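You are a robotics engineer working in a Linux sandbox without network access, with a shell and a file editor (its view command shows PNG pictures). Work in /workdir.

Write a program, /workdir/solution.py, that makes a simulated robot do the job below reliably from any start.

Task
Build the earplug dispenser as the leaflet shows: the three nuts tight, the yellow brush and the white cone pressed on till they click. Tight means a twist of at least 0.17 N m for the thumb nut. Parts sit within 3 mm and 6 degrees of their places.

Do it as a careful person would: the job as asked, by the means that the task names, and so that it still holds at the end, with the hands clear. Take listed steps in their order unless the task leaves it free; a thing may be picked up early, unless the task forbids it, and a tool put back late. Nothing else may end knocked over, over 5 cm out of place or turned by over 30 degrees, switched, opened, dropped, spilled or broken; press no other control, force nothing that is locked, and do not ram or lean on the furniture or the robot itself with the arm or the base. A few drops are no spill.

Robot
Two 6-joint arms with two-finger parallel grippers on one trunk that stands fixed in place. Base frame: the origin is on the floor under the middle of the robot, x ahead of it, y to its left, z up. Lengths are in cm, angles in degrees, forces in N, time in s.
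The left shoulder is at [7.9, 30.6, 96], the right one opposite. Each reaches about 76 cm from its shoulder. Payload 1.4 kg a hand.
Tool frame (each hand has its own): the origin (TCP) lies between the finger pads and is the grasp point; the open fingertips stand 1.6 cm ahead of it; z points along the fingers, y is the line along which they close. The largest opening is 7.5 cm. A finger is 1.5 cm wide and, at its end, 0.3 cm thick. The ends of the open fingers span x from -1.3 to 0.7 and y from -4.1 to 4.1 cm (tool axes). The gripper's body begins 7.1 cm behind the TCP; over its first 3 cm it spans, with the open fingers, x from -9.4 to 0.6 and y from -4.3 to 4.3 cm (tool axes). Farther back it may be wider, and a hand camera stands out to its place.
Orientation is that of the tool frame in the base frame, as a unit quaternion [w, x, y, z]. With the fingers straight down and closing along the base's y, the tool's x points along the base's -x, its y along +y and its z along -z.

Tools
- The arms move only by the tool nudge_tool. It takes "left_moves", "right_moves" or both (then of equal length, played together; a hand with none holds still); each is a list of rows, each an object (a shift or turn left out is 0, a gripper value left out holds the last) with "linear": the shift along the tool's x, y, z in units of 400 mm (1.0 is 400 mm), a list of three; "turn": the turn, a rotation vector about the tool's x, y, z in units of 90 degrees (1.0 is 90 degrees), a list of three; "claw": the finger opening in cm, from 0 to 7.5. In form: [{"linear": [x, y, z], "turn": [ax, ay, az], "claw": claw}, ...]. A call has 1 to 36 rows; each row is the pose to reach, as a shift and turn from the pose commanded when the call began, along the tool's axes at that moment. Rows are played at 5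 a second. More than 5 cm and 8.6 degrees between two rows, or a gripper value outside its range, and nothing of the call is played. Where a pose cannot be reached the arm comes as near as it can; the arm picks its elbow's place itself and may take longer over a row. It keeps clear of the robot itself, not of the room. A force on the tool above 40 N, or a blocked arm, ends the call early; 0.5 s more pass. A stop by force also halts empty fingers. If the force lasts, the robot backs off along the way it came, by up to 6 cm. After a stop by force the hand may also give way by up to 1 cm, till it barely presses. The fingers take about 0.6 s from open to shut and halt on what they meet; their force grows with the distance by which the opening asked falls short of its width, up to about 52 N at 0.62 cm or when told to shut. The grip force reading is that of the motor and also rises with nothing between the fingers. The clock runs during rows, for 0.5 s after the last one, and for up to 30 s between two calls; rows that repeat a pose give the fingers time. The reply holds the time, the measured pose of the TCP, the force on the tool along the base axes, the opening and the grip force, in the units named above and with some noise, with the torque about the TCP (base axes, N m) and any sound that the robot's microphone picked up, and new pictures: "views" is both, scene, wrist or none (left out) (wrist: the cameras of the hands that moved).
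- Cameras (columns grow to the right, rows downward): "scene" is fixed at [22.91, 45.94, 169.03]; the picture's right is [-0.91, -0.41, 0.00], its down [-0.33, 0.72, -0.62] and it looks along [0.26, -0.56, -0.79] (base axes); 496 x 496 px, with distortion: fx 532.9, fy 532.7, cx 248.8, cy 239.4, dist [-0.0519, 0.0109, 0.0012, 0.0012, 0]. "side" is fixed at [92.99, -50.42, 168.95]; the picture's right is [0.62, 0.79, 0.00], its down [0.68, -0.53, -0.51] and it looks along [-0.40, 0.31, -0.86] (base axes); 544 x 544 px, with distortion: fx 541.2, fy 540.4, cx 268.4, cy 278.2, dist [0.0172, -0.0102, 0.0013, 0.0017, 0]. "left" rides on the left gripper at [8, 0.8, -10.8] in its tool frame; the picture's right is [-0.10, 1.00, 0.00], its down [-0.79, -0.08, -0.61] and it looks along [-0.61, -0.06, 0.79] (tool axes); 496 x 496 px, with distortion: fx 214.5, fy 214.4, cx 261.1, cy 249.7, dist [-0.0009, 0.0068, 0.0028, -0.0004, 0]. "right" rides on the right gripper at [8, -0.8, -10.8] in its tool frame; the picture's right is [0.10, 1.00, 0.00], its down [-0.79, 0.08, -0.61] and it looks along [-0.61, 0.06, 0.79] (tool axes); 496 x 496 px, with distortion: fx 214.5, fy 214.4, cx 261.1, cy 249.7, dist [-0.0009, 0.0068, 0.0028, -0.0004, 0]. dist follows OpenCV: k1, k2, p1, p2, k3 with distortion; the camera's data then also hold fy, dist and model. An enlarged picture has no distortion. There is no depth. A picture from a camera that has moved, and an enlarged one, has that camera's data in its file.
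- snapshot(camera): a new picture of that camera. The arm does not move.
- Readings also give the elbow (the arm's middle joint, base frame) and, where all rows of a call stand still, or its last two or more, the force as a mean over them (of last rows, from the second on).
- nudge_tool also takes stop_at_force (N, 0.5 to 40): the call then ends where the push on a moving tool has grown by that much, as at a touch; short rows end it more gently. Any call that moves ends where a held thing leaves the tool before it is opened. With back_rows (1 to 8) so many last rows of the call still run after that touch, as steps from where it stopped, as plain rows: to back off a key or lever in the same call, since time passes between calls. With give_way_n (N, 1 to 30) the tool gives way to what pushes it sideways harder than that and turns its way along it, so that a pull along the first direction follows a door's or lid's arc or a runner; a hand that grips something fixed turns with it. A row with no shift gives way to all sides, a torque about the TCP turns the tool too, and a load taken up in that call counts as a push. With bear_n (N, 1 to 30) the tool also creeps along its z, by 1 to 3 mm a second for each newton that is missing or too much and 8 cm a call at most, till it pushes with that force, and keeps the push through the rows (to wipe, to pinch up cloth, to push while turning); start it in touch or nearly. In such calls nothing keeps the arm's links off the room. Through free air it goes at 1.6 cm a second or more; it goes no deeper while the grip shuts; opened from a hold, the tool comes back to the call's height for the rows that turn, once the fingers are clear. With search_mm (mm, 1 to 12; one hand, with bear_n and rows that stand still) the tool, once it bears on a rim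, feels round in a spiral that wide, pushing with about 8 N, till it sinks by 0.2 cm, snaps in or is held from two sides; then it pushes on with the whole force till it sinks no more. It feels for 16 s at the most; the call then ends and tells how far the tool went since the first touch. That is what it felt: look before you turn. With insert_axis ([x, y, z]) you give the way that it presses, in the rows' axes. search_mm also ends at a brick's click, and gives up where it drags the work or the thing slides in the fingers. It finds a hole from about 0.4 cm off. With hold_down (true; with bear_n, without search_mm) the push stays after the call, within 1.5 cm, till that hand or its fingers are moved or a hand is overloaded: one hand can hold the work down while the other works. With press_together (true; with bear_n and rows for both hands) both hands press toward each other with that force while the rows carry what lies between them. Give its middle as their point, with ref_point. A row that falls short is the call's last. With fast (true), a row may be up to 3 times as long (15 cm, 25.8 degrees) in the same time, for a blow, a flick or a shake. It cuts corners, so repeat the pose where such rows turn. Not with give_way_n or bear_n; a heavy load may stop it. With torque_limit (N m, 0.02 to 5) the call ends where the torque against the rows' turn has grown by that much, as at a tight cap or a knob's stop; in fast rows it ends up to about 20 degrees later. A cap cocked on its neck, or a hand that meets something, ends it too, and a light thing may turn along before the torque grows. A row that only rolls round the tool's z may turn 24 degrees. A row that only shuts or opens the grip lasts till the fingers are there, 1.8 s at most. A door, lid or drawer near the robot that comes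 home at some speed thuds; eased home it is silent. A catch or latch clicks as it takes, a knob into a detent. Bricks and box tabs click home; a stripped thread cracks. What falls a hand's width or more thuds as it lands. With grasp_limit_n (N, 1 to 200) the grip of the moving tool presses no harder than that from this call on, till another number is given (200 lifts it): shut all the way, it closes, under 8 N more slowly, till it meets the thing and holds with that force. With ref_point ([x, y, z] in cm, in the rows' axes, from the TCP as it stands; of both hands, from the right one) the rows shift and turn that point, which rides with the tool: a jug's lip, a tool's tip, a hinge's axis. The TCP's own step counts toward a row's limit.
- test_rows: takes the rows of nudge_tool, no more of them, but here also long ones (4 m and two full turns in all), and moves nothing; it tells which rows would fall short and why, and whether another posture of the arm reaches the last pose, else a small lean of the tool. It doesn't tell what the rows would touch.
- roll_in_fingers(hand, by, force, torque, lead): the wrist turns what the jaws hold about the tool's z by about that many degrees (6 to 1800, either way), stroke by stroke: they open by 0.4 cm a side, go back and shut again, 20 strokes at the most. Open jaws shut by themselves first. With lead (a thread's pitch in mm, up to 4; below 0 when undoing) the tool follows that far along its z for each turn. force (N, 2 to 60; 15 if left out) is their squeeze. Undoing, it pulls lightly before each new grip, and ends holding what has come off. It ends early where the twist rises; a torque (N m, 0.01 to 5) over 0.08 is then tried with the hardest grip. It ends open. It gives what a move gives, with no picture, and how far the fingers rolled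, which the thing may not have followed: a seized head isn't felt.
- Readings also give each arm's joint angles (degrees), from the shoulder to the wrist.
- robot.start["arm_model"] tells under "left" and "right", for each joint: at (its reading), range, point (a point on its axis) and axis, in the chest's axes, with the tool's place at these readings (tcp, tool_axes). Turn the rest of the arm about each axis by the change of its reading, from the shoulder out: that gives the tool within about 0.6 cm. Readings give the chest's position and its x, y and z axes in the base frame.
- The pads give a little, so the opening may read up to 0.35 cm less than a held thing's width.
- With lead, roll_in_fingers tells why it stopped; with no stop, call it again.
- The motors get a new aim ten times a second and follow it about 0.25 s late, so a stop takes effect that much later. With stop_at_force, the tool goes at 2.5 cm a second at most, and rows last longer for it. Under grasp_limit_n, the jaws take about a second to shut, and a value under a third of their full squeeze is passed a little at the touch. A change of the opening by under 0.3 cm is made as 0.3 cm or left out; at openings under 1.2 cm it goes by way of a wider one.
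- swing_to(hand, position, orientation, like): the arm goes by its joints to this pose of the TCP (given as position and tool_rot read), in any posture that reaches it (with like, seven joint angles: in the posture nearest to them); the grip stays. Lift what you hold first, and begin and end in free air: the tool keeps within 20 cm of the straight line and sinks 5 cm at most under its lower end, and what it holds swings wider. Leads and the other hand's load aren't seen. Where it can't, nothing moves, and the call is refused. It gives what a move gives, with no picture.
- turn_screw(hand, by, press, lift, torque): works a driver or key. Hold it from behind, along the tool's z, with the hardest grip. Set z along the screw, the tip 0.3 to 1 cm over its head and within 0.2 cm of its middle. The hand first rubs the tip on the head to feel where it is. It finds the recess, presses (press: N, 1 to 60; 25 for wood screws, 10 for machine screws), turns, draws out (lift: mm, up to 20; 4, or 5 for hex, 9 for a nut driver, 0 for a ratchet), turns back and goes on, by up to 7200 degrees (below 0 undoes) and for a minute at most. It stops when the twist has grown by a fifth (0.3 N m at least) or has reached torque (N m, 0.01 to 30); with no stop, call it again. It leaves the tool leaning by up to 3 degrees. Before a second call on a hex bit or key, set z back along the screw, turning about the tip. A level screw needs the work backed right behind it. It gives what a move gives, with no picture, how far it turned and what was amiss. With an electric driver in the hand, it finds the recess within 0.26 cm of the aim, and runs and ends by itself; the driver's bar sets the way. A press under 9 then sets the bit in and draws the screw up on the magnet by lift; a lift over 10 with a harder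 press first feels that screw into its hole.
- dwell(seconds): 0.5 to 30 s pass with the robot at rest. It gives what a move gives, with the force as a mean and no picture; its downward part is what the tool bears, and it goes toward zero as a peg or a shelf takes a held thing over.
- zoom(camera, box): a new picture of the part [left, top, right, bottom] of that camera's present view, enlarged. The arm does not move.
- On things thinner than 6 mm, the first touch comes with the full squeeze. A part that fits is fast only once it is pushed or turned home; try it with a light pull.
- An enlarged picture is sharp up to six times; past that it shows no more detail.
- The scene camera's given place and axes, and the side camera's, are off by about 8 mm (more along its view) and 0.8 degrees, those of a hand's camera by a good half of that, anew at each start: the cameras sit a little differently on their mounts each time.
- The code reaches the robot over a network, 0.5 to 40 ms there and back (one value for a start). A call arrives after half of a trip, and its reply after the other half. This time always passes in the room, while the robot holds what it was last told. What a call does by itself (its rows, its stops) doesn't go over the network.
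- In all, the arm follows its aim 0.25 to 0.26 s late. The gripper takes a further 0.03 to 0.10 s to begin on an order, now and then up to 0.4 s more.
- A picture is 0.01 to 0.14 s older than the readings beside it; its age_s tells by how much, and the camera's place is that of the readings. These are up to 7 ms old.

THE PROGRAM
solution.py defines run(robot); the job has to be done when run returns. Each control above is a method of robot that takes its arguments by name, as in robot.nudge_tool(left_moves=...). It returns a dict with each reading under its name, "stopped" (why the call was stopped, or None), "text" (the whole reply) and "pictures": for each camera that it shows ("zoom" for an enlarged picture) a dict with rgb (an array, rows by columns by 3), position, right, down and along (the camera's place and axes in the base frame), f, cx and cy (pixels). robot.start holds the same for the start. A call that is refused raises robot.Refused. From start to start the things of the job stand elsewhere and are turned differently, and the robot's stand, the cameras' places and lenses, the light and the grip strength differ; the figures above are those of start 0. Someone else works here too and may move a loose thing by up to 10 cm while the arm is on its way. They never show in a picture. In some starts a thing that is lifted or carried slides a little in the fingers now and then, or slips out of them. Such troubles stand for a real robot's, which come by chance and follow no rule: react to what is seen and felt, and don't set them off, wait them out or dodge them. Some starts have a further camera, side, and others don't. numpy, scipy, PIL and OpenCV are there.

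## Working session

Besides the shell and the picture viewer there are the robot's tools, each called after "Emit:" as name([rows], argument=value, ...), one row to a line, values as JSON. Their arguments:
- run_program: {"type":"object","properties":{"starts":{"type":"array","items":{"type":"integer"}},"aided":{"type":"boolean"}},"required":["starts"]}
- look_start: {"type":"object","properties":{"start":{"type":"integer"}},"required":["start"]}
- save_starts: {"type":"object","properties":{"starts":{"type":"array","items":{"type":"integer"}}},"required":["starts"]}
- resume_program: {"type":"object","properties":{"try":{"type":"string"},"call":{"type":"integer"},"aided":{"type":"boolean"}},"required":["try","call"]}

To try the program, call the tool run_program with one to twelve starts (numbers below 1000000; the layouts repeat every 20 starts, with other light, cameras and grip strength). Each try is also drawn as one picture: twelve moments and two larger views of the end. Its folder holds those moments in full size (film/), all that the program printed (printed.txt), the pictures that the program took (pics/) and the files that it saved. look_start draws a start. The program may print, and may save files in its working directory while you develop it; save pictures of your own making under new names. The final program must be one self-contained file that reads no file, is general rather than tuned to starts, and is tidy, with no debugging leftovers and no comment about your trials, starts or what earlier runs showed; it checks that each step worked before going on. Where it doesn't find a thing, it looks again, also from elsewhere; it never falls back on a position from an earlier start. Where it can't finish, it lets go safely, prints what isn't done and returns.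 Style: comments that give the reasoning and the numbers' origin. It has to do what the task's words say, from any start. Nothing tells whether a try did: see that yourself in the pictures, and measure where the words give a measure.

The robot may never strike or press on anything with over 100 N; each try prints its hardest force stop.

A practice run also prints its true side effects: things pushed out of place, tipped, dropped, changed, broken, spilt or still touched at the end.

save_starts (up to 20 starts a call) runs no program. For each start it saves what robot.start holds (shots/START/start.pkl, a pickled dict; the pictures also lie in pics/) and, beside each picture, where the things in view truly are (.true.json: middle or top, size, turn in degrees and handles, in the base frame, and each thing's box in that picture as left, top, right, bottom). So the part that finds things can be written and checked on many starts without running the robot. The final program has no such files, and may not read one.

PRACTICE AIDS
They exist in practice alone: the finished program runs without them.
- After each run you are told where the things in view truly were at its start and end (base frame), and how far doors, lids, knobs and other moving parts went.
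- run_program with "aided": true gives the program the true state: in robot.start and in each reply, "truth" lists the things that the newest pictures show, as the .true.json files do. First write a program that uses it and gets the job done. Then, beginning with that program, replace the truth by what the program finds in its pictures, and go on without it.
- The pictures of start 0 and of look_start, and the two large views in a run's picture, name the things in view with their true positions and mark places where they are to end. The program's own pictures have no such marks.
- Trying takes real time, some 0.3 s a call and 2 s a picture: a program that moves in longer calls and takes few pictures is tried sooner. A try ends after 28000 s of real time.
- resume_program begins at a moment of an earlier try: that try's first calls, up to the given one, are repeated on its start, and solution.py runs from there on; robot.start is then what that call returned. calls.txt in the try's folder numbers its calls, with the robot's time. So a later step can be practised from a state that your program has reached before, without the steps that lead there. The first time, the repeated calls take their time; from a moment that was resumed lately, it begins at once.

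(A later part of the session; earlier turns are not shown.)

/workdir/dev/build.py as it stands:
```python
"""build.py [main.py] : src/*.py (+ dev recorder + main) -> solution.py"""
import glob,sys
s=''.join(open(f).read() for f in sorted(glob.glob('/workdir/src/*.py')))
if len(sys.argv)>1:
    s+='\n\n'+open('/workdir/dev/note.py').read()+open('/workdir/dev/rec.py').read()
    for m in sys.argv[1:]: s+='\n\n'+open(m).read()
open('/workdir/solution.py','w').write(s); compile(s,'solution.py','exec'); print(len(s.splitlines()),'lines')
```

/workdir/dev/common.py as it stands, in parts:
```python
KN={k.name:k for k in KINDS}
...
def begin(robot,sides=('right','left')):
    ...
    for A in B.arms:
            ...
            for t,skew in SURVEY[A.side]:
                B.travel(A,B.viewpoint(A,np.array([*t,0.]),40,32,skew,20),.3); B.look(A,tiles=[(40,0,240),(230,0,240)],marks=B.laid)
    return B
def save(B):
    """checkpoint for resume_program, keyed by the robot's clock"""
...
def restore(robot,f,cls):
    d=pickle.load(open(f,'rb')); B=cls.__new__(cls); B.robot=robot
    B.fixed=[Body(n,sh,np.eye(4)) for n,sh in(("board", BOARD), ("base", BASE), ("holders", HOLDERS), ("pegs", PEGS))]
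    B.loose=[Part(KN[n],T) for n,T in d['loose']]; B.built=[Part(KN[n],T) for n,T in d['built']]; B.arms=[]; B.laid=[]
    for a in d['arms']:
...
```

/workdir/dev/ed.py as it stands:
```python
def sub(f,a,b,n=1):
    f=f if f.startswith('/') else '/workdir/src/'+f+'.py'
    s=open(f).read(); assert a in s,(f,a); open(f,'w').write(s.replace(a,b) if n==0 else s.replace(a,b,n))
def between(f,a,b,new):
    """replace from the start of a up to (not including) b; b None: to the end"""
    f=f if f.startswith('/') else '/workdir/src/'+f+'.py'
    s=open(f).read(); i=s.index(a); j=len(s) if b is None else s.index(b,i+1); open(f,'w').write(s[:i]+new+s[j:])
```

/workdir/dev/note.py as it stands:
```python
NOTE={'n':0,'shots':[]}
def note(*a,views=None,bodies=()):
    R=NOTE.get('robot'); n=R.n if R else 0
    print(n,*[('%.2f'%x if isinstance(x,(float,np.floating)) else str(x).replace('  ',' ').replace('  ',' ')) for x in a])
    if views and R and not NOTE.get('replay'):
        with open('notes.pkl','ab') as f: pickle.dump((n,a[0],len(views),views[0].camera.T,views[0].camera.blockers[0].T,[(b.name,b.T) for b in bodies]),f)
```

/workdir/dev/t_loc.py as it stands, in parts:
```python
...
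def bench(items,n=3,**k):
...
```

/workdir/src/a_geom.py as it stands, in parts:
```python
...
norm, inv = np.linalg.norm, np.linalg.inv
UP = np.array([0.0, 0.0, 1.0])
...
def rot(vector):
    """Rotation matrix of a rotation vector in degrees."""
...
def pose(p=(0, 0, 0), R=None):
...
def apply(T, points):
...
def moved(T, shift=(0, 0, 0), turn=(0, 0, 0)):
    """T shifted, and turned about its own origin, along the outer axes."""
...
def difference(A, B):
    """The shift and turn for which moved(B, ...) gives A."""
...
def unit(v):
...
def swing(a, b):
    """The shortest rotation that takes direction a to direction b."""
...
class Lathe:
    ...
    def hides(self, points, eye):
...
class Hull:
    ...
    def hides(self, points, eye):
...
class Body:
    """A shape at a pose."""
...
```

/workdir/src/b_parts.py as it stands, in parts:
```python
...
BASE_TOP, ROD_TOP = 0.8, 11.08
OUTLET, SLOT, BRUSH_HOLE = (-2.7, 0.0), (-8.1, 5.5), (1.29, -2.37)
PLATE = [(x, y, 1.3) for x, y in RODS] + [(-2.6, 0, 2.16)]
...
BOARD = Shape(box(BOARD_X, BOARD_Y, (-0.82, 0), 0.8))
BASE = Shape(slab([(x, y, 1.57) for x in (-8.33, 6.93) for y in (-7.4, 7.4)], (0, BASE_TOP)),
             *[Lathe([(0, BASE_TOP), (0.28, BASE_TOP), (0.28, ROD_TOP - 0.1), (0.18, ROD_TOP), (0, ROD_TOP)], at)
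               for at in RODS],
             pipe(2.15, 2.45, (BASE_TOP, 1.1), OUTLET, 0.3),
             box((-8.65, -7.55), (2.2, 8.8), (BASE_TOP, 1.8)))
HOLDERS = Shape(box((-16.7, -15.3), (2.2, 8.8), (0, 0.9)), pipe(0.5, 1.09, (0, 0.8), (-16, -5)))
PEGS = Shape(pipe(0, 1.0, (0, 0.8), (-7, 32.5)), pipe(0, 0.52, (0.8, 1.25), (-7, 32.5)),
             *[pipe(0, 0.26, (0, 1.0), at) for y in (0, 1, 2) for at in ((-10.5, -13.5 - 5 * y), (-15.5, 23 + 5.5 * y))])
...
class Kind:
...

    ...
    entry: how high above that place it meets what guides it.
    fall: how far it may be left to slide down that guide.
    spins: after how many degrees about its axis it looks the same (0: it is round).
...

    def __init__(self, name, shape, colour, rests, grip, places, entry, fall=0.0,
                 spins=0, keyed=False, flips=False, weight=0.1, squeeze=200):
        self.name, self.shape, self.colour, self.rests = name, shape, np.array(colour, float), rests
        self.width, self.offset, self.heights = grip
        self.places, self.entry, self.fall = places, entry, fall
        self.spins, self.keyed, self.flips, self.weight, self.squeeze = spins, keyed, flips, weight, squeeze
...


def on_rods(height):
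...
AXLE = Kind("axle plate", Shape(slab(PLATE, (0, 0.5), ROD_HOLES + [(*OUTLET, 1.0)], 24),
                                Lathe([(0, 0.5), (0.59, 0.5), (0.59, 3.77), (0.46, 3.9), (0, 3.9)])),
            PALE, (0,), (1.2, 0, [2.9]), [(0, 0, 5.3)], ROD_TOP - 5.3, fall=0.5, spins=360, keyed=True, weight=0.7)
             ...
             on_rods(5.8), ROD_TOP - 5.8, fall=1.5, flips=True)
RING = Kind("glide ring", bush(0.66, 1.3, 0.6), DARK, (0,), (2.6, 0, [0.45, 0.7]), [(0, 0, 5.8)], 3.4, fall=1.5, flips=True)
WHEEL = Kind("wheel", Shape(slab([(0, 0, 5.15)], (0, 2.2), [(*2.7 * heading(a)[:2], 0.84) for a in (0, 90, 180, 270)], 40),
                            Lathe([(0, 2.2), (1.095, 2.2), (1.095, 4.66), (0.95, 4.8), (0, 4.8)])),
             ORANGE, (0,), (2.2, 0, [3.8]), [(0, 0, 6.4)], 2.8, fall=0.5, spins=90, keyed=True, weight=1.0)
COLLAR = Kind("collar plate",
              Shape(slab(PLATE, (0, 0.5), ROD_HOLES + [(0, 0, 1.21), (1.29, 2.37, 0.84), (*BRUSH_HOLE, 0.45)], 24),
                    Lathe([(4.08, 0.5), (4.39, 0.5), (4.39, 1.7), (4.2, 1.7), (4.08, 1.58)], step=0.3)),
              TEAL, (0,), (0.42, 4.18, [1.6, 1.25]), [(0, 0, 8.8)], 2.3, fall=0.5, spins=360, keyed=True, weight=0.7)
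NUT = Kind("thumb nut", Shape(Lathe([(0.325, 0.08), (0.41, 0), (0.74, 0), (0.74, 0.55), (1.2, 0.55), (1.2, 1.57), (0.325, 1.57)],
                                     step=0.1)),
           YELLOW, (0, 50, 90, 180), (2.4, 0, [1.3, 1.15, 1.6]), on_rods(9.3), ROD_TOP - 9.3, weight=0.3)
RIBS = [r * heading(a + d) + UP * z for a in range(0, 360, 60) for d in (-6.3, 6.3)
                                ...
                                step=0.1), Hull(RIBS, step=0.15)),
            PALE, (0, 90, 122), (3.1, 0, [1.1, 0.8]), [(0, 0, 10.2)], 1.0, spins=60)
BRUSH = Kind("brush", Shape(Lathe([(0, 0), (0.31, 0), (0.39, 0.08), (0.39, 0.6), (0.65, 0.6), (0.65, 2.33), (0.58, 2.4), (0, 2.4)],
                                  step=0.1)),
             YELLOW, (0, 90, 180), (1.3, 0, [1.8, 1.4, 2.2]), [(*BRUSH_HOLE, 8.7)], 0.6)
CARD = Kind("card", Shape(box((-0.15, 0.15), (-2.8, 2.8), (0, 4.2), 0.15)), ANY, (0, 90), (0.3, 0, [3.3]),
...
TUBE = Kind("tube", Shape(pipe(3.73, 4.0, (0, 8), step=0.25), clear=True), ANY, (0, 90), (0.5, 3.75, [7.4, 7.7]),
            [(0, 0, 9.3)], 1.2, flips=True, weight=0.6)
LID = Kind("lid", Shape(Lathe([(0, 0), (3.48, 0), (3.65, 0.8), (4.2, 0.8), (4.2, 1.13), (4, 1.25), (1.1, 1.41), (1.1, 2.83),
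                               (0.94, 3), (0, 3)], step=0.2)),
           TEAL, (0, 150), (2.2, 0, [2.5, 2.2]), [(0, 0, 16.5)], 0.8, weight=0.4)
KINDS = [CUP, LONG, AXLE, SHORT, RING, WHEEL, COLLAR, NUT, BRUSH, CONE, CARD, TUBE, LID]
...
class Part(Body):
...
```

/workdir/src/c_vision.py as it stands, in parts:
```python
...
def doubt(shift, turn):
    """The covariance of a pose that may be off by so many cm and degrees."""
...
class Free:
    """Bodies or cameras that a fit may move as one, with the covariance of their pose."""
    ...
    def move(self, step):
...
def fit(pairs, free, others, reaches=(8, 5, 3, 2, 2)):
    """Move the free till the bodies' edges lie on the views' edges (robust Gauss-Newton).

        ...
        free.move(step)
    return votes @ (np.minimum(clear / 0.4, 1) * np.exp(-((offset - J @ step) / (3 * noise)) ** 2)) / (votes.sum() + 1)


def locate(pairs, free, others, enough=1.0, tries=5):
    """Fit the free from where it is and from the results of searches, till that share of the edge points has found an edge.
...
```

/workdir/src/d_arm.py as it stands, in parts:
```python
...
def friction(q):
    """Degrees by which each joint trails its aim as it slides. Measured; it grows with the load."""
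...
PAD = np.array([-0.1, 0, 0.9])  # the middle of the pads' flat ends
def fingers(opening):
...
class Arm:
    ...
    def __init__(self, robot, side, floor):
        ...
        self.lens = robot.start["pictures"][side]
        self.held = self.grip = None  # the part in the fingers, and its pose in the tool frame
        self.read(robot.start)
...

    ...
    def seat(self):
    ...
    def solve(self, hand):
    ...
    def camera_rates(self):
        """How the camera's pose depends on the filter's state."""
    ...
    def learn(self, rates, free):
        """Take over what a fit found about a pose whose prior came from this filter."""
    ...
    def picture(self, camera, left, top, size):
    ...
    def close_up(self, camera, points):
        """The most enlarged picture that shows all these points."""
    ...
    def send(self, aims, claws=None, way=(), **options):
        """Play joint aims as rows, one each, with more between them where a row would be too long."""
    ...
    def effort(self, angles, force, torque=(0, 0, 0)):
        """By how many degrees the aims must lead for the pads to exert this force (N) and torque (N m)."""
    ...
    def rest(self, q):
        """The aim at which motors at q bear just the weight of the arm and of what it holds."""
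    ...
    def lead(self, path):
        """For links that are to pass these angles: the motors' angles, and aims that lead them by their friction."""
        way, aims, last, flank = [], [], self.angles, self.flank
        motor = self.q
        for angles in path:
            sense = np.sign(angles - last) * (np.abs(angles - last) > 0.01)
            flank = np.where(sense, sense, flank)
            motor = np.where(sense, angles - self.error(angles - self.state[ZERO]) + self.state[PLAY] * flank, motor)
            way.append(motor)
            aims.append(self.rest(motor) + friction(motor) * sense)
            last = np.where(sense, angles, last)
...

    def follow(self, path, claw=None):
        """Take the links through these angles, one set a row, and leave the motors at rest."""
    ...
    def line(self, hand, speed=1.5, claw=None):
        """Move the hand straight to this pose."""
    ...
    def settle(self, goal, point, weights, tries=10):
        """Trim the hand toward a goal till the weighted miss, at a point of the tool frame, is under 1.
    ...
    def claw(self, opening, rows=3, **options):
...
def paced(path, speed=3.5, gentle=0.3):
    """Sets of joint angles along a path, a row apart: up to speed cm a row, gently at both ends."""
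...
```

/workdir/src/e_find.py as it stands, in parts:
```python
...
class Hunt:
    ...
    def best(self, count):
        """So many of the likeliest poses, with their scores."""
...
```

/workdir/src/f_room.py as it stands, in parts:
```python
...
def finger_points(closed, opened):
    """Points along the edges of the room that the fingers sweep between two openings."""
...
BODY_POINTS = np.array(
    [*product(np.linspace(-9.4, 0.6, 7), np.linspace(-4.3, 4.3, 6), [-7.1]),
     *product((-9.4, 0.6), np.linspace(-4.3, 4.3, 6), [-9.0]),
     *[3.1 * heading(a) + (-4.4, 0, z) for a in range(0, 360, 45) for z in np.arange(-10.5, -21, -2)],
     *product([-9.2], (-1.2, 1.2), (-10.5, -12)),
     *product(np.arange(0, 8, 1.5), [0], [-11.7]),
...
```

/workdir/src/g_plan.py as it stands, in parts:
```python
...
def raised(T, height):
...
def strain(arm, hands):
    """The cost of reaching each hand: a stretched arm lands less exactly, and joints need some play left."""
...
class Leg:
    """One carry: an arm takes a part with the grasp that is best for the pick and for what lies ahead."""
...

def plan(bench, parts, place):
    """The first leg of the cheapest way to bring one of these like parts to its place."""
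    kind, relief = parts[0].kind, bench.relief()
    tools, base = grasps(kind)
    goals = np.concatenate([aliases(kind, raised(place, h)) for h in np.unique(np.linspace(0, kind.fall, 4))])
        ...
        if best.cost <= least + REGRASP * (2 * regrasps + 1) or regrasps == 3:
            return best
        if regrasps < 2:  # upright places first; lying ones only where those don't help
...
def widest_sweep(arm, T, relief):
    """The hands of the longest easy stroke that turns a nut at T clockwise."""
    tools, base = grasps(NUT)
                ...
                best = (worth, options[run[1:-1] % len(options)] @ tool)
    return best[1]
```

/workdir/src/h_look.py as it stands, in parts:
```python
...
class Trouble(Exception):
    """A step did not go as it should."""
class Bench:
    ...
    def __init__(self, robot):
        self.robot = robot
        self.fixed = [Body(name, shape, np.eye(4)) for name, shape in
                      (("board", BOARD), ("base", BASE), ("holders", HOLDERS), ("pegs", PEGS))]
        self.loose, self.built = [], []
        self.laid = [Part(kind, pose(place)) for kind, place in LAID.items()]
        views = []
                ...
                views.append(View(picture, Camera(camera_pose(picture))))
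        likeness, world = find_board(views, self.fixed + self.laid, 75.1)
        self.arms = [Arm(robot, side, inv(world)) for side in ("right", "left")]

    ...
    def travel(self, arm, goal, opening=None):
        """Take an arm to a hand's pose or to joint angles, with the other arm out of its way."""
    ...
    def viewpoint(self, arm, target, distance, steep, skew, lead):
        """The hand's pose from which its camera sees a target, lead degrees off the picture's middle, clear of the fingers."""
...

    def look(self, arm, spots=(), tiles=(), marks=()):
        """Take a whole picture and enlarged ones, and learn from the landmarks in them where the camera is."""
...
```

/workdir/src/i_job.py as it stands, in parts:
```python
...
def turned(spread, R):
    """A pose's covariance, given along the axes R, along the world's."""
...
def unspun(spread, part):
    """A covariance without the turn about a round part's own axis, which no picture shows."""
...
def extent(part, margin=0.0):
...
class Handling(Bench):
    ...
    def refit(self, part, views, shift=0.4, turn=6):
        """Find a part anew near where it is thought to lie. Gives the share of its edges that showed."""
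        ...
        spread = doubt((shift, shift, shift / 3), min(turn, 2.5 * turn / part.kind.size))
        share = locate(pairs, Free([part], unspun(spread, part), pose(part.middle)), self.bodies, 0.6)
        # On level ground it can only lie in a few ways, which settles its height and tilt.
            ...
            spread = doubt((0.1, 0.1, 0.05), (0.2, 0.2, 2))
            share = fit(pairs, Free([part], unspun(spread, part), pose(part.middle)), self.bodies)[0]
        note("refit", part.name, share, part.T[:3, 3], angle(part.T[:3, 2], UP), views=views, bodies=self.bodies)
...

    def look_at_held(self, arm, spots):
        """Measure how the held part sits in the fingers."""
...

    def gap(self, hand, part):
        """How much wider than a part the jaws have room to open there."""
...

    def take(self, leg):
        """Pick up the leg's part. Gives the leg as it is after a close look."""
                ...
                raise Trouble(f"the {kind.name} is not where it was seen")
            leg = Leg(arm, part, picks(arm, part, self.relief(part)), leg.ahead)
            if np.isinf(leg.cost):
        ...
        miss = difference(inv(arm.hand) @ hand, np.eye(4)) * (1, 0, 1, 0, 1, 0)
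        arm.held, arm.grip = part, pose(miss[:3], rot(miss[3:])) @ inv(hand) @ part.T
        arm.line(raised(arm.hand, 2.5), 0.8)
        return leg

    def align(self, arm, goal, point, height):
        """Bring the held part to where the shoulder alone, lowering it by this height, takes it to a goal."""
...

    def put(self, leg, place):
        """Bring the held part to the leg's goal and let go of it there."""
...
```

```bash
cd /workdir/dev; python - <<'E'
from ed import *
# evidence: a fit that hides most of the part must not win
sub('c_vision',"/ (votes.sum() + 1)","/ (votes.sum() + 3)")
sub('d_arm','''        way, aims, last, flank = [], [], self.angles, self.flank
        motor = self.q
        for angles in path:
            sense = np.sign(angles - last) * (np.abs(angles - last) > 0.01)
            flank = np.where(sense, sense, flank)
''','''        way, aims, last, flank, motor, idle = [], [], self.angles, self.flank, self.q, np.inf
        for angles in path:
            sense = np.sign(angles - last) * (np.abs(angles - last) > 0.01)
            flank, idle = np.where(sense, sense, flank), np.where(sense, 0, idle + 1)
''')
sub('d_arm',"aims.append(self.rest(motor) + friction(motor) * sense)","aims.append(self.rest(motor) + friction(motor) * flank * (idle < 3))  # it arrives two rows late")
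sub('b_parts',"    fall: how far","    guide: the sort of part that guides it, if not the base.\n    fall: how far")
sub('b_parts',"places, entry, fall=0.0,\n","places, entry, guide=None, fall=0.0,\n")
sub('b_parts',"self.places, self.entry, self.fall = places, entry, fall","self.places, self.entry, self.guide, self.fall = places, entry, guide, fall")
sub('b_parts',"[(0, 0, 5.8)], 3.4, ","[(0, 0, 5.8)], 3.4, AXLE,\n            ")
sub('b_parts',"[(0, 0, 6.4)], 2.8, ","[(0, 0, 6.4)], 2.8, AXLE, ")
sub('b_parts',"[(0, 0, 10.2)], 1.0, ","[(0, 0, 10.2)], 1.0, WHEEL, ")
sub('b_parts',"8.7)], 0.6)","8.7)], 0.6, COLLAR)")
sub('b_parts',"[(0, 0, 9.3)], 1.2, ","[(0, 0, 9.3)], 1.2, COLLAR, ")
sub('b_parts',"[(0, 0, 16.5)], 0.8, ","[(0, 0, 16.5)], 0.8, TUBE, ")
sub('b_parts',"on_rods(9.3), ROD_TOP - 9.3, weight=0.3)","on_rods(NUT_SEAT + THREAD), ROD_TOP - NUT_SEAT - THREAD,\n           weight=0.3)")
sub('b_parts',"OUTLET, SLOT,","NUT_SEAT, THREAD, PITCH = 9.3, 0.62, 0.1  # a nut slides freely till it is that high above its seat\nOUTLET, SLOT,")
sub('h_look','''        self.fixed = [Body(name, shape, np.eye(4)) for name, shape in
                      (("board", BOARD), ("base", BASE), ("holders", HOLDERS), ("pegs", PEGS))]
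        self.loose, self.built = [], []
''','''        self.fixed = [Body(name, shape, np.eye(4)) for name, shape in (("board", BOARD), ("holders", HOLDERS), ("pegs", PEGS))]
        self.base = Body("base", BASE, np.eye(4))
        self.loose, self.built = [], [self.base]
''')
sub('h_look',"self.fixed + self.laid, 75.1","self.bodies + self.laid, 75.1")
between('h_look','    def look(',None,'''    def look(self, arm, spots=(), tiles=(), marks=None, drift=0.0):
        """Take a whole picture and enlarged ones, and learn from the landmarks in them where the camera is.

        The base lies loose on the board. With drift (cm) it may have slid, and takes its share of what the fit finds."""
        camera, rates = arm.camera(), arm.camera_rates()
        marks = self.built if drift else marks or self.fixed + self.built
        others = list(dict.fromkeys(self.bodies + marks))
        slides = drift * np.eye(6)[:, [0, 1, 5]] * (1, 1, 7)
        sways = -slides
        sways[:3, 2] = np.radians(np.cross(sways[3:, 2], camera.T[:3, 3] - self.base.T[:3, 3]))
        free = Free([camera, *camera.blockers] + [arm.held] * bool(arm.held),
                    rates @ arm.spread @ rates.T + sways @ sways.T + doubt(0.01, 0.02))
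        views = [arm.picture(camera, 0, 0, 496)]
        first = locate(list(product(views, marks)), free, others, 0.55, tries=2)
        views += [arm.close_up(camera, points) for points in spots] + [arm.picture(camera, *tile) for tile in tiles]
        share = fit(list(product(views, marks)), free, others, (6, 4, 2, 2))
        note("look", arm.side, first, share, free.surprise, difference(free.T, free.start), views=views, bodies=others)
        self.sure = free.surprise < 6 and share > 0.3
        if self.sure:
            arm.learn(rates, free)
            Free(self.built, np.eye(6)).move(slides @ sways.T @ free.stiffness @ difference(free.T, free.start))
        free.move(difference(arm.hand @ arm.seat, free.T))
        return views
''')
sub('g_plan','''def plan(bench, parts, place):
    """The first leg of the cheapest way to bring one of these like parts to its place."""
    kind, relief = parts[0].kind, bench.relief()
''','''def plan(bench, parts, place):
    """The first leg of the cheapest way to bring one of these like parts to its place on the base."""
    kind, relief, place = parts[0].kind, bench.relief(), bench.base.T @ pose(place)
''')
sub('g_plan','''"""The hands of the longest easy stroke that turns a nut at T clockwise."""''','''"""The worth and the hands of the longest easy stroke that turns a nut at T clockwise."""''')
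sub('g_plan',"    return best[1]","    return best")
sub('i_job',"pose(part.middle)), self.bodies, 0.6)","pose(part.middle)), self.bodies)")
sub('i_job',"pose(part.middle)), self.bodies)[0]","pose(part.middle)), self.bodies)")
between('i_job','    def look_at_held','    def gap(','''    def look_at_held(self, arm, spots, drift=0.0):
        """Measure how the held part sits in the fingers."""
        part = arm.held
        views = self.look(arm, spots, drift=drift)
        pairs, results = list(product(views, [part])), []
        # The jaws centre it and set it square; along them it may have slid or swung, now and then a long way.
        for grip, slid, price in ((arm.taken, 0.12, 0), (arm.grip, 0.5, 0.05)):
            part.T = arm.hand @ grip
            spread = turned(doubt((slid, 0.05, slid), (1.5, 25 * slid, 1.5)), arm.hand[:3, :3])
            share = locate(pairs, Free([part], unspun(spread, part), pose(apply(arm.hand, PAD))), self.bodies, tries=2)
            results.append((share - price, part.T))
        share, part.T = max(results, key=lambda result: result[0])
        # Only its size in the picture tells how far off a part is, which is vague for a small one.
        sight = unit(part.middle - views[0].camera.T[:3, 3])
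        farther = sight @ (part.middle - apply(arm.hand @ arm.taken, part.kind.middle))
        part.T = moved(part.T, -sight * np.clip(farther, -0.3, 0.3) * max(1 - (part.kind.size / 2.6) ** 2, 0))
        arm.grip = inv(arm.hand) @ part.T
        note("held", part.name, results[0][0], results[1][0], farther, apply(arm.grip, part.kind.middle) - apply(arm.taken, part.kind.middle), difference(arm.grip, arm.taken)[3:], views=views, bodies=self.bodies)
        return views

''')
sub('i_job','''        arm.held, arm.grip = part, pose(miss[:3], rot(miss[3:])) @ inv(hand) @ part.T
''','''        arm.held = part
        arm.grip = arm.taken = pose(miss[:3], rot(miss[3:])) @ inv(hand) @ part.T
''')
sub('d_arm',"self.held = self.grip = None  # the part in the fingers, and its pose in the tool frame","self.held = None  # the part in the fingers\n        self.grip = self.taken = None  # its pose in the tool frame: now, and when it was taken")
between('i_job','    def take(',"            leg = Leg(arm, part, picks",'''    def inspect(self, arm, part, opening=None):
        """Look at a part from above and near by, and find it anew. Gives the share of its edges that showed."""
        hands = np.array([self.viewpoint(arm, part.middle, distance, steep, skew, 12)
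                          for distance, steep, skew in product((19, 23, 28), (35, 45, 55), (0, -25, 25))])
        free = self.relief().depth(hands, np.r_[finger_points(0, 7.5), BODY_POINTS]) < -2
        eyes, points = apply_each(hands, arm.seat[:3, 3]), extent(part)
        hidden = [sum(body.hides(points + 0.2 * UP, eye).mean() for body in self.bodies if body is not part) for eye in eyes]
        cost = strain(arm, hands) + np.arange(len(hands)) / 15 + 5 * np.array(hidden) + 20 * ~free
        self.travel(arm, hands[cost.argmin()], opening)
        return self.refit(part, self.look(arm, [extent(part, 1.2)])[1:], 0.5, 8)

    def take(self, leg):
        """Pick up the leg's part. Gives the leg as it is after a close look."""
        arm, part, kind = leg.arm, leg.part, leg.part.kind
        hand, wide = np.eye(4), min(kind.width + 3, 7.4)
        for near in range(3):
            if near:
                hand = leg.start @ leg.grasp
                above = max(extent(part)[:, 2].max() - apply(hand, PAD)[2], 0) + 1.3
                self.travel(arm, raised(hand, above + 2.5), wide)
                share = self.refit(part, self.look(arm, [extent(part, 0.7)])[1:], 0.15, 3)
            else:
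                share = self.inspect(arm, part, wide)
            if share < 0.35:
                raise Trouble(f"the {kind.name} is not where it was seen")
''')
sub('i_job',"apply_each(hands, arm.seat[:3, 3])","(hands @ arm.seat)[:, :3, 3]")
between('i_job','    def put(',None,'''    def engage(self, arm, mouth, tip, depth):
        """Lower the held part till its tip (a point of its own frame) is that deep in the mouth of its guide.

        Where it meets the rim, the wrist bears down lightly and sways sideways while the sinking shoulder
        slides it forward, so it combs the rim for the hole."""
        shoulder, sway = np.eye(6)[[1, 4]]
        for push in range(7):
            miss = apply(arm.held.T, tip) - mouth
            note("sink", miss, arm.reply[arm.side + "_ft_force"])
            if miss[2] < -depth or norm(miss[:2]) > 0.5:
                break
            rates = arm.rates(arm.angles, mouth)[:3]
            if miss[2] > 0.08 and push < 3:
                arm.follow([arm.angles - shoulder * (miss[2] + 0.35) / rates[2, 1]])
                continue
            centre = arm.rest(arm.q) + arm.effort(arm.q, -1.5 * UP) * (0, 0.5, 0, 1, 1, 1)
            centre += shoulder * friction(arm.q) - sway * (rates[:2, 4] @ miss[:2]) / (rates[:, 4] @ rates[:, 4])
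            swings = np.repeat([1, -1, 0.85, -0.7, 0.5], 2) * (1.5 + 0.2 * push)
            arm.send([centre + sway * a - shoulder * 0.025 * k / rates[2, 1] for k, a in enumerate([*swings, 0])])
        return (apply(arm.held.T, tip) - mouth)[2] < -depth

    def insert(self, leg, place):
        """Start the held part on its guide. Gives its pose at the leg's end."""
        arm, part, kind = leg.arm, leg.part, leg.part.kind
        end = inv(self.base.T) @ leg.goal
        start = raised(end, place[2] + kind.entry - apply(end, kind.corners)[:, 2].min())
        tip = apply(inv(start), place + UP * kind.entry)
        guide = next((body for body in self.built[1:] if body.kind is kind.guide), None)
        spots = [np.r_[apply(raised(start, 1), kind.corners), [place + UP * (kind.entry - 1)]]]
        if kind.spins == 360:
            spots = [rod + np.r_[np.eye(3), -np.eye(3)] * 2 for rod in np.array(on_rods(ROD_TOP + 0.5))]

        def frame():
            """The base's frame after a new look, shifted by the play of the part that guides."""
            views = self.look_at_held(arm, [apply(self.base.T, points) for points in spots], 0.04)
            if not guide:
                return self.base.T
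            middle = apply(self.base.T, guide.kind.places[0] + guide.kind.middle)
            guide.T = moved(guide.T, middle - guide.middle)
            fit(list(product(views, [guide])), Free([guide], doubt((0.05, 0.05, 0.02), 0.2)), self.bodies)
            return moved(self.base.T, guide.middle - middle)

        self.travel(arm, raised(self.base.T @ start, 1.5) @ inv(arm.grip))
        T = frame() @ start
        self.align(arm, T, apply(T, tip), 0.5)
        forth = unit((T[:3, 3] - apply(arm.hand, (0, 0, -20))) * (1, 1, 0))
        for short in (0.03, 0.2, -0.1, 0.35, 0.1):
            T = frame() @ start
            mouth = apply(T, tip)
            self.align(arm, moved(T, -short * forth), mouth - short * forth, 0.5)
            depth = min(0.7 * kind.entry, 0.42)
            if self.engage(arm, mouth, tip, depth):
                T = frame()
                miss = apply(part.T, tip) - apply(T @ start, tip)
                note("engaged", miss)
                if norm(miss[:2]) < 0.55 and miss[2] < 0.1 - depth:
                    return moved(T @ end, miss * (0.7, 0.7, 0))
            arm.line(raised(arm.hand, mouth[2] + 0.6 - apply(part.T, tip)[2]), 0.6)
        raise Trouble(f"the {kind.name} would not go in")

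    def lower(self, arm, goal):
        """Slide the held part down to a goal."""
        for push in range(3):
            height = (arm.held.middle - apply(goal, arm.held.kind.middle))[2]
            note("down", height, difference(arm.held.T, goal), arm.reply[arm.side + "_ft_force"])
            if height < 0.15:
                return
            arm.line(raised(goal, -0.1 - 0.15 * push) @ inv(arm.grip), 0.8)

    def set_down(self, leg):
        """Stand the held part on the board."""
        arm, goal = leg.arm, leg.goal
        self.travel(arm, raised(goal, 1.5) @ inv(arm.grip))
        self.look_at_held(arm, [extent(leg.part, 0.7)])
        hand = goal @ inv(arm.grip)
        arm.line(raised(hand, 0.5), 0.6)
        arm.settle(raised(hand, 0.5), PAD, np.diag(1 / np.array([0.4, 0.4, 0.2, 1, 1, 5])), 3)
        self.lower(arm, raised(goal, -0.1))

    def let_go(self, arm):
        part = arm.held
        arm.held = None
        arm.send([arm.rest(arm.q)] * 4, [None] + [part.kind.width + self.gap(arm.hand, part)] * 3)
        arm.line(raised(arm.hand, max(extent(part)[:, 2].max() - apply(arm.hand, PAD)[2], 0) + 3), 0.8)
''')
# dev side
sub('/workdir/dev/common.py',"""in(("board", BOARD), ("base", BASE), ("holders", HOLDERS), ("pegs", PEGS))]""","""in(("board", BOARD), ("holders", HOLDERS), ("pegs", PEGS))]
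    B.base=Body('base',BASE,dict(d['built']).get('base',np.eye(4)))""")
sub('/workdir/dev/common.py',"B.built=[Part(KN[n],T) for n,T in d['built']]","B.built=[B.base]+[Part(KN[n],T) for n,T in d['built'] if n!='base']")
sub('/workdir/dev/common.py',"marks=B.laid)","marks=B.fixed+B.built+B.laid)")
E
cat >> common.py <<'E'
def extra(r): return [l for l in r['text'].split('\n') if not l.startswith(('clock','left_','right_','chest','right joints','left joints'))]
E
cat > m_nut3.py <<'E'
def main(robot):
    B=restore(robot,'/workdir/runs/017_start8/ck_443.pkl',Handling); k=NUT; place=np.array(NUT.places[1])
    for b in B.built[1:]:
        pl=min(b.kind.places,key=lambda p:norm(b.middle-p)); R=swing(b.T[:3,2],UP*np.sign(b.T[2,2]))@b.T[:3,:3]; b.T=pose(pl+b.kind.middle-R@b.kind.middle,R)
    L=plan(B,[p for p in B.loose if p.kind is k][1:2],place); L=B.take(L); A=L.arm; p=L.part
    B.lower(A,B.insert(L,place)); B.let_go(A); z=.62; A=B.arms[0]; p.T=B.base.T@pose(place); pl=raised(p.T,-z)
    S=widest_sweep(A,pl,B.relief(p))[1]; note('sweep',len(S)); m=len(S)//2; S0=inv(pl)@S
    def yaw():
        T=robot.snapshot(camera='right')['truth']; return [(t['centre'],t['yaw']) for t in T if t['name']=='thumb nut' and t['centre'][2]>80 or t['name']=='axle plate']
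    n=int(5*(len(S)-1)/8)+2; u=np.r_[0,.5,np.arange(1.5,n-1),n-1]/(n-1); total=0; i=0
    slack=np.diag(1/np.array([.3,.3,.2,3,3,8]))
    while total<2400:
        if i%6==0:
            B.travel(A,raised(S[m],z+2),4.4); B.look(A,[extent(p,1)],drift=.3); p.T=B.base.T@pose(place-UP*(.62-z)); pl=raised(p.T,-z); S=pl@S0
            note('base',difference(B.base.T,np.eye(4)),yaw()); back=S[m::-1]
        else: back=S[::-1]
        rows=paced(np.r_[[A.angles],A.solve(np.r_[raised(back,z+1.2),raised(S[:1],z)])[0]],4.1); way,aims=A.lead(rows)
        A.send([A.aim]+aims+[aims[-1]]*2+[A.rest(way[-1])],[3.1]*4+[4]*(len(aims)-4)+[3.3]*4,way[:-4]); e=apply(A.hand,PAD)-apply(raised(S[0],z),PAD)
        A.settle(raised(S[0],z),PAD,slack,3); i+=1
        H=A.hand; e0=apply(H,PAD)-apply(raised(S[0],z),PAD); t=A.reply['clock']; H=moved(H,-H[:3,1]*(H[:3,1]@e0))
        arc=np.array([pl@pose(R=rot(-UP*5*(len(S)-1)*a))@inv(pl)@H for a in u])
        way,aims=A.lead(A.solve(arc[1:])[0]); r=A.send([A.aim]+aims,2.2,way); total+=5*(len(S)-1); z=max(.62-total/3600,0)
        note('turn',total,e,e0,r['right_gripper_width'],r['right_grip_force'],r['right_wrist_torque'],r['right_ft_force'],extra(r),A.reply['clock']-t,yaw() if total>1900 else '')
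        if i%6==0 or total>=2400: A.claw(3.1,1)
    save(B); j=m-2; A.follow(paced(np.r_[[A.angles],A.solve(np.r_[raised(S[:j:-1],1.3),S[j:j+1]])[0]],4),3.1)
    for grip in(2.2,2.05,0,0):
        A.line(S[j]); A.settle(S[j],PAD,np.diag(1/np.array([.15,.15,.15,2,2,5])),4); A.claw(grip,1); H=A.hand; o=[]
        path=A.solve(np.array([pl@pose(R=rot(-UP*1.5*a))@inv(pl)@H for a in range(1,11)]))[0]; way,aims=A.lead(path)
        for a in aims:
            r=A.send([a]); o.append((difference(A.hand,H)[5],r['right_wrist_torque'][2]))
            if extra(r): note(extra(r))
        o.append((0,robot.dwell(seconds=2)['right_wrist_torque'][2]))
        note('grip',grip,r['right_grip_force'],yaw(),'\n',np.array(o).T); A.send([A.rest(A.q)]); A.claw(3,1); note(yaw())
    for lim in(.15,.3):
        A.line(S[j]); A.claw(0,1); H=A.hand; way,aims=A.lead(A.solve(np.array([pl@pose(R=rot(-UP*1*a))@inv(pl)@H for a in range(1,25)]))[0])
        r=A.send(aims,torque_limit=lim); note(lim,difference(A.hand,H),r['right_wrist_torque'],extra(r),yaw()); A.claw(3,1)
E
cd ..; python dev/build.py dev/common.py dev/m_nut3.py
```

```text
1817 lines
```

Emit:
resume_program(try="017_start8", call=443, aided=true)

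```text
start 8: the program ran to its end; ended at 1092 s after 199 calls; force stops 0; side effects: none; picture: runs/022_start8/film.png
truly, at the start (base frame, cm): catch cup middle [46.5, 3.0, 76.4], turned -90.0 degrees; long sleeve middle [60.1, 31.1, 76.2], turned -108.0 degrees; long sleeve middle [50.6, 31.5, 76.2], turned -86.0 degrees; long sleeve middle [40.0, 17.7, 76.2], turned 73.0 degrees; axle plate middle [62.6, 7.0, 77.1], turned -90.0 degrees; glide ring middle [54.0, 20.5, 76.2], turned -90.0 degrees; dosing wheel middle [65.0, 20.0, 77.5], turned -90.0 degrees; short sleeve middle [50.5, -25.5, 76.6], turned -90.0 degrees; short sleeve middle [50.5, -30.5, 76.6], turned -90.0 degrees; short sleeve middle [50.5, -35.5, 76.6], turned -90.0 degrees; collar plate middle [62.6, -30.5, 76.0], turned -90.0 degrees; hopper tube middle [69.8, -44.5, 79.1], turned -90.0 degrees; hopper lid middle [55.0, -44.5, 76.6], turned -90.0 degrees; sign card middle [45.0, -6.5, 77.2], turned -90.0 degrees; thumb nut middle [42.3, -21.4, 75.9], turned -150.0 degrees; thumb nut middle [43.6, -28.7, 75.9], turned -13.0 degrees
truly, at the end (base frame, cm): catch cup middle [58.3, -12.0, 77.2], turned -112.0 degrees; long sleeve middle [59.1, -5.8, 78.1], turned -139.0 degrees; long sleeve middle [58.9, -18.1, 78.1], turned -151.0 degrees; long sleeve middle [67.7, -12.1, 78.1], turned 31.0 degrees; axle plate middle [62.8, -12.1, 82.3], turned -91.0 degrees; dosing wheel middle [61.2, -12.1, 83.9], turned -92.0 degrees; short sleeve middle [67.8, -12.2, 82.4], turned -81.0 degrees; short sleeve middle [59.1, -5.8, 82.4], turned -66.0 degrees; short sleeve middle [58.9, -18.2, 82.4], turned -76.0 degrees; collar plate middle [62.7, -12.0, 84.7], turned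 -92.0 degrees; hopper tube middle [69.8, -44.5, 79.1], turned -90.0 degrees; hopper lid middle [55.0, -44.5, 76.6], turned -90.0 degrees; sign card middle [45.0, -6.5, 77.2], turned -90.0 degrees; thumb nut middle [42.3, -21.4, 75.9], turned -150.0 degrees; thumb nut middle [59.1, -5.7, 85.2], turned 11.0 degrees; thumb nut middle [44.8, -35.5, 75.9], turned -90.0 degrees
 real 1003 {'nudge_tool': (156, 913), 'zoom': (18, 20), 'snapshot': (19, 19), 'dwell': (4, 38), 'swing_to': (2, 6)}
```

```bash
cd /workdir; rm -rf runs/*/pics; cut -c1-210 runs/022_start8/log.txt | grep -v "settle 0"
```

```text
3 look right 0.63 0.63 2.25 [ 0.04 0.05 0.06 0.11 -0.17 0.05]
3 refit thumb nut 0.79 [-17.41 -16.73 0.01] 0.01
6 look right 0.52 0.52 2.28 [-0.06 0.03 -0.05 0.07 0.26 0.05]
6 refit thumb nut 0.78 [-17.51 -16.73 0.08] 0.12
9 settle 1 0.34
10 took thumb nut right 2.28 52.50 [ 0.04 0.06 0.02 -0.12 0.3 0.08]
14 look right 0.61 0.56 2.26 [ 0.03 -0.03 -0.03 -0.24 -0.14 -0.19]
14 held thumb nut 0.57 0.47 -0.08 [-0.06 -0. -0.07] [-0.08 -2.8 0.1 ]
16 settle 1 0.78
18 look right 0.59 0.54 1.08 [ 0.01 -0.02 0.01 -0.08 -0.08 -0.07]
18 held thumb nut 0.52 0.45 -0.10 [ 0.01 0. -0.03] [ 0.13 0.54 -0.16]
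25 settle 7 1.53
25 sink [0.11 0.01 0.65] [-0.5, -0.8, -0.6]
26 sink [-0.05 -0.01 -0.17] [1.4, 1.1, -0.3]
27 sink [-0.2 -0.06 -0.98] [-3.2, -1.1, 0.1]
29 look right 0.56 0.53 2.14 [ 0.08 -0.03 0.06 0.05 -0.22 0.13]
29 held thumb nut 0.51 0.46 -0.00 [-0.08 0.01 -0.06] [ 0.07 -2.54 -0.08]
29 engaged [-0.11 0. -0.8 ]
29 down 0.36 [-0.03 0. 0.36 0.72 1.28 1.01] [-3.2, -1.1, 0.1]
30 down 0.12 [-0.03 0.1 0.12 0.45 0.46 -0.01] [2.3, 0.4, 1.1]
32 sweep 22
35 look right 0.56 0.56 1.75 [-0.11 0.09 -0.09 -0.07 0.06 0.38]
36 base [ 0.07 -0.18 0. 0. 0. -0.28] [([62.6, -12.1, 82.3], -90.0), ([58.8, -5.8, 85.8], 46.0)]
38 turn 105 [ 0.01 0.09 -0.03] [ 0.01 0.09 -0.03] 2.35 8.80 [0.05, 0.03, 0.09] [-5.7, -5.2, 0.8] [] 4.20 
40 turn 210 [-0.04 0.07 -0.18] [-0.04 0.07 -0.18] 2.31 12.00 [0.0, 0.0, 0.08] [-5.5, -4.7, 0.2] [] 4.40 
42 turn 315 [-0.04 0.11 0.02] [-0.04 0.11 0.02] 2.31 12.20 [-0.02, 0.06, 0.07] [-5.1, -4.7, 0.2] [] 4.30 
44 turn 420 [ 0.16 0.15 -0.07] [ 0.16 0.15 -0.07] 2.33 14.50 [0.05, 0.02, 0.09] [-4.9, -5.8, 0.1] [] 4.30 
48 settle 3 4.64
49 turn 525 [0.28 0.35 0.85] [0.28 0.36 0.87] 2.23 0.10 [0.02, 0.02, 0.07] [-5.6, -4.8, -0.9] [] 4.10 
51 turn 630 [-0.07 0.04 -0.14] [-0.07 0.04 -0.14] 2.31 11.40 [-0.01, 0.06, 0.04] [-5.5, -4.0, 0.2] [] 4.30 
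55 look right 0.57 0.55 1.57 [ 0.04 -0.33 -0.05 -0.04 -0.03 0.09]
56 base [ 0.04 0.1 0. 0. 0. -0.4 ] [([62.6, -12.1, 82.3], -90.0), ([58.9, -5.8, 85.6], -108.0)]
58 settle 1 0.76
59 turn 735 [-0.32 0.06 -0.48] [ 0.11 0.11 -0.07] 2.31 12.00 [-0.04, 0.03, 0.11] [-4.8, -4.7, 0.6] [] 4.30 
61 settle 1 0.97
62 turn 840 [ 0.23 0.12 -0.1 ] [0.13 0.24 0.04] 2.31 14.10 [0.0, 0.01, 0.08] [-5.1, -5.9, 0.2] [] 4.40 
64 turn 945 [ 0.2 0.09 -0.08] [ 0.2 0.09 -0.08] 2.31 14.20 [-0.02, 0.05, 0.06] [-4.1, -6.0, 0.5] [] 4.30 
67 settle 2 0.44
68 turn 1050 [0.16 0.1 0.2 ] [0.08 0. 0.05] 2.30 10.90 [0.01, 0.09, 0.1] [-6.1, -5.8, 0.8] [] 4.10 
70 turn 1155 [ 0.01 0.04 -0.11] [ 0.01 0.04 -0.11] 2.31 11.30 [0.01, 0.06, 0.08] [-5.0, -5.8, -0.3] [] 4.20 
72 turn 1260 [ 0.1 -0.05 -0.03] [ 0.1 -0.05 -0.03] 2.33 14.90 [-0.02, -0.03, 0.08] [-4.1, -6.2, 0.2] [] 4.30 
76 look right 0.57 0.56 0.89 [-0.15 0.09 -0.03 -0.06 0.01 0.1 ]
77 base [ 0.17 -0.02 0. 0. 0. -0.48] [([62.7, -12.1, 82.3], -91.0), ([59.0, -5.8, 85.5], -6.0)]
79 turn 1365 [ 0.1 0.11 -0.11] [ 0.1 0.11 -0.11] 2.31 12.50 [0.0, 0.06, 0.07] [-5.5, -5.1, 0.0] [] 4.20 
81 turn 1470 [0.03 0.13 0.1 ] [0.03 0.13 0.1 ] 2.31 11.60 [0.02, 0.04, 0.07] [-5.9, -4.5, 0.0] [] 4.40 
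83 turn 1575 [-0.09 0.06 -0.09] [-0.09 0.06 -0.09] 2.31 14.30 [-0.06, 0.03, 0.08] [-5.3, -6.4, 0.2] [] 4.40 
85 settle 1 0.78
86 turn 1680 [-0.08 -0.05 -0.38] [-0.01 -0.08 -0.14] 2.31 13.90 [-0.06, 0.06, 0.05] [-4.7, -4.9, -0.8] [] 4.40 
88 settle 1 0.79
89 turn 1785 [-0.05 0.16 -0.35] [-0.01 0.05 -0.14] 2.31 11.50 [-0.02, 0.05, 0.06] [-5.0, -4.9, -0.2] [] 4.40 
91 turn 1890 [-0.04 0.02 -0.13] [-0.04 0.02 -0.13] 2.30 11.10 [-0.01, 0.06, 0.07] [-5.5, -5.1, 0.6] [] 4.40 
95 look right 0.55 0.55 0.76 [-0.05 -0.1 -0.04 -0.07 0.03 0.26]
96 base [ 0.21 -0.01 0. 0. 0. -0.74] [([62.7, -12.1, 82.3], -91.0), ([59.0, -5.8, 85.3], 99.0)]
100 settle 3 4.69
102 turn 1995 [0.33 0.24 0.89] [0.38 0.24 0.88] 2.19 0.00 [0.07, 0.0, 0.06] [-5.1, -5.7, 0.0] [] 4.00 [([62.7, -12.1, 82.3], -91.0), ([59.0, -5.8, 85.3], 98.0)]
105 turn 2100 [0.01 0.08 0.03] [0.01 0.08 0.03] 2.31 14.00 [-0.04, 0.07, 0.06] [-5.1, -5.8, 0.1] [] 4.20 [([62.7, -12.1, 82.3], -91.0), ([59.1, -5.8, 85.3], 0.0)]
108 turn 2205 [ 0. 0.23 -0.08] [ 0. 0.23 -0.08] 2.31 14.80 [-0.01, 0.07, 0.06] [-5.7, -4.9, 0.5] [] 4.10 [([62.8, -12.1, 82.3], -91.0), ([59.1, -5.7, 85.2], -106.0)]
110 settle 1 0.90
112 turn 2310 [-0.16 0.02 -0.36] [0.12 0.2 0. ] 2.31 12.60 [0.05, 0.0, 0.05] [-5.7, -5.5, -0.4] [] 4.40 [([62.8, -12.1, 82.3], -91.0), ([59.1, -5.7, 85.2], 152.0)]
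115 turn 2415 [ 0.1 0.09 -0.11] [ 0.1 0.09 -0.11] 2.31 11.80 [-0.01, 0.04, 0.18] [-5.7, -5.4, 0.2] [] 4.30 [([62.8, -12.1, 82.3], -91.0), ([59.1, -5.7, 85.2], 54.0)]
116 SAVED
119 settle 1 0.81
132 grip 2.20 13.80 [([62.8, -12.1, 82.3], -91.0), ([59.1, -5.7, 85.2], 47.0)] 
 [[ -0.58 -2.28 -3.55 -5.27 -6.52 -8.24 -9.79 -11.09 -12.89 -14.  0. ]
 [ 0.14 0.19 0.15 0.15 0.18 0.16 0.21 0.13 0.2 0.12 0.12]]
135 [([62.8, -12.1, 82.3], -91.0), ([59.1, -5.7, 85.2], 47.0)]
149 grip 2.05 20.90 [([62.8, -12.1, 82.3], -91.0), ([59.1, -5.7, 85.2], 37.0)] 
 [[ -0.81 -2.4 -3.96 -5.18 -6.68 -8.24 -9.56 -11.03 -12.54 -14.12 0. ]
 [ 0.2 0.2 0.21 0.25 0.25 0.24 0.25 0.23 0.26 0.25 0.16]]
152 [([62.8, -12.1, 82.3], -91.0), ([59.1, -5.7, 85.2], 37.0)]
154 settle 1 0.90
167 grip 0 53.60 [([62.8, -12.1, 82.3], -91.0), ([59.1, -5.7, 85.2], 24.0)] 
 [[ -0.69 -1.9 -3.73 -5.2 -6.67 -7.88 -9.32 -10.57 -12.1 -13.7 0. ]
 [ 0.3 0.3 0.33 0.31 0.36 0.34 0.4 0.39 0.41 0.44 0.21]]
170 [([62.8, -12.1, 82.3], -91.0), ([59.1, -5.7, 85.2], 24.0)]
184 grip 0 53.30 [([62.8, -12.1, 82.3], -91.0), ([59.1, -5.7, 85.2], 11.0)] 
 [[ -0.17 -1.31 -2.68 -4.02 -5.94 -7.14 -8.65 -10.09 -11.42 -12.69 0. ]
 [ 0.3 0.5 0.51 0.46 0.5 0.57 0.57 0.61 0.61 0.62 0.34]]
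187 [([62.8, -12.1, 82.3], -91.0), ([59.1, -5.7, 85.2], 11.0)]
192 0.15 [-0.04 0.1 -0. -0.06 -0.01 -0.2 ] [0.16, 0.09, 0.07] ['stopped in row 4 (right hand): the torque grew by the amount asked; the commanded pose is now the measured one'] [([62.8, -12.1, 82.3], -91.0), ([
198 0.30 [-0.02 0.05 -0.05 -0.03 -0.09 -0.78] [0.17, 0.1, -0.03] ['stopped in row 4 (right hand): the torque grew by the amount asked; the commanded pose is now the measured one'] [([62.8, -12.1, 82.3], -91.0),
```

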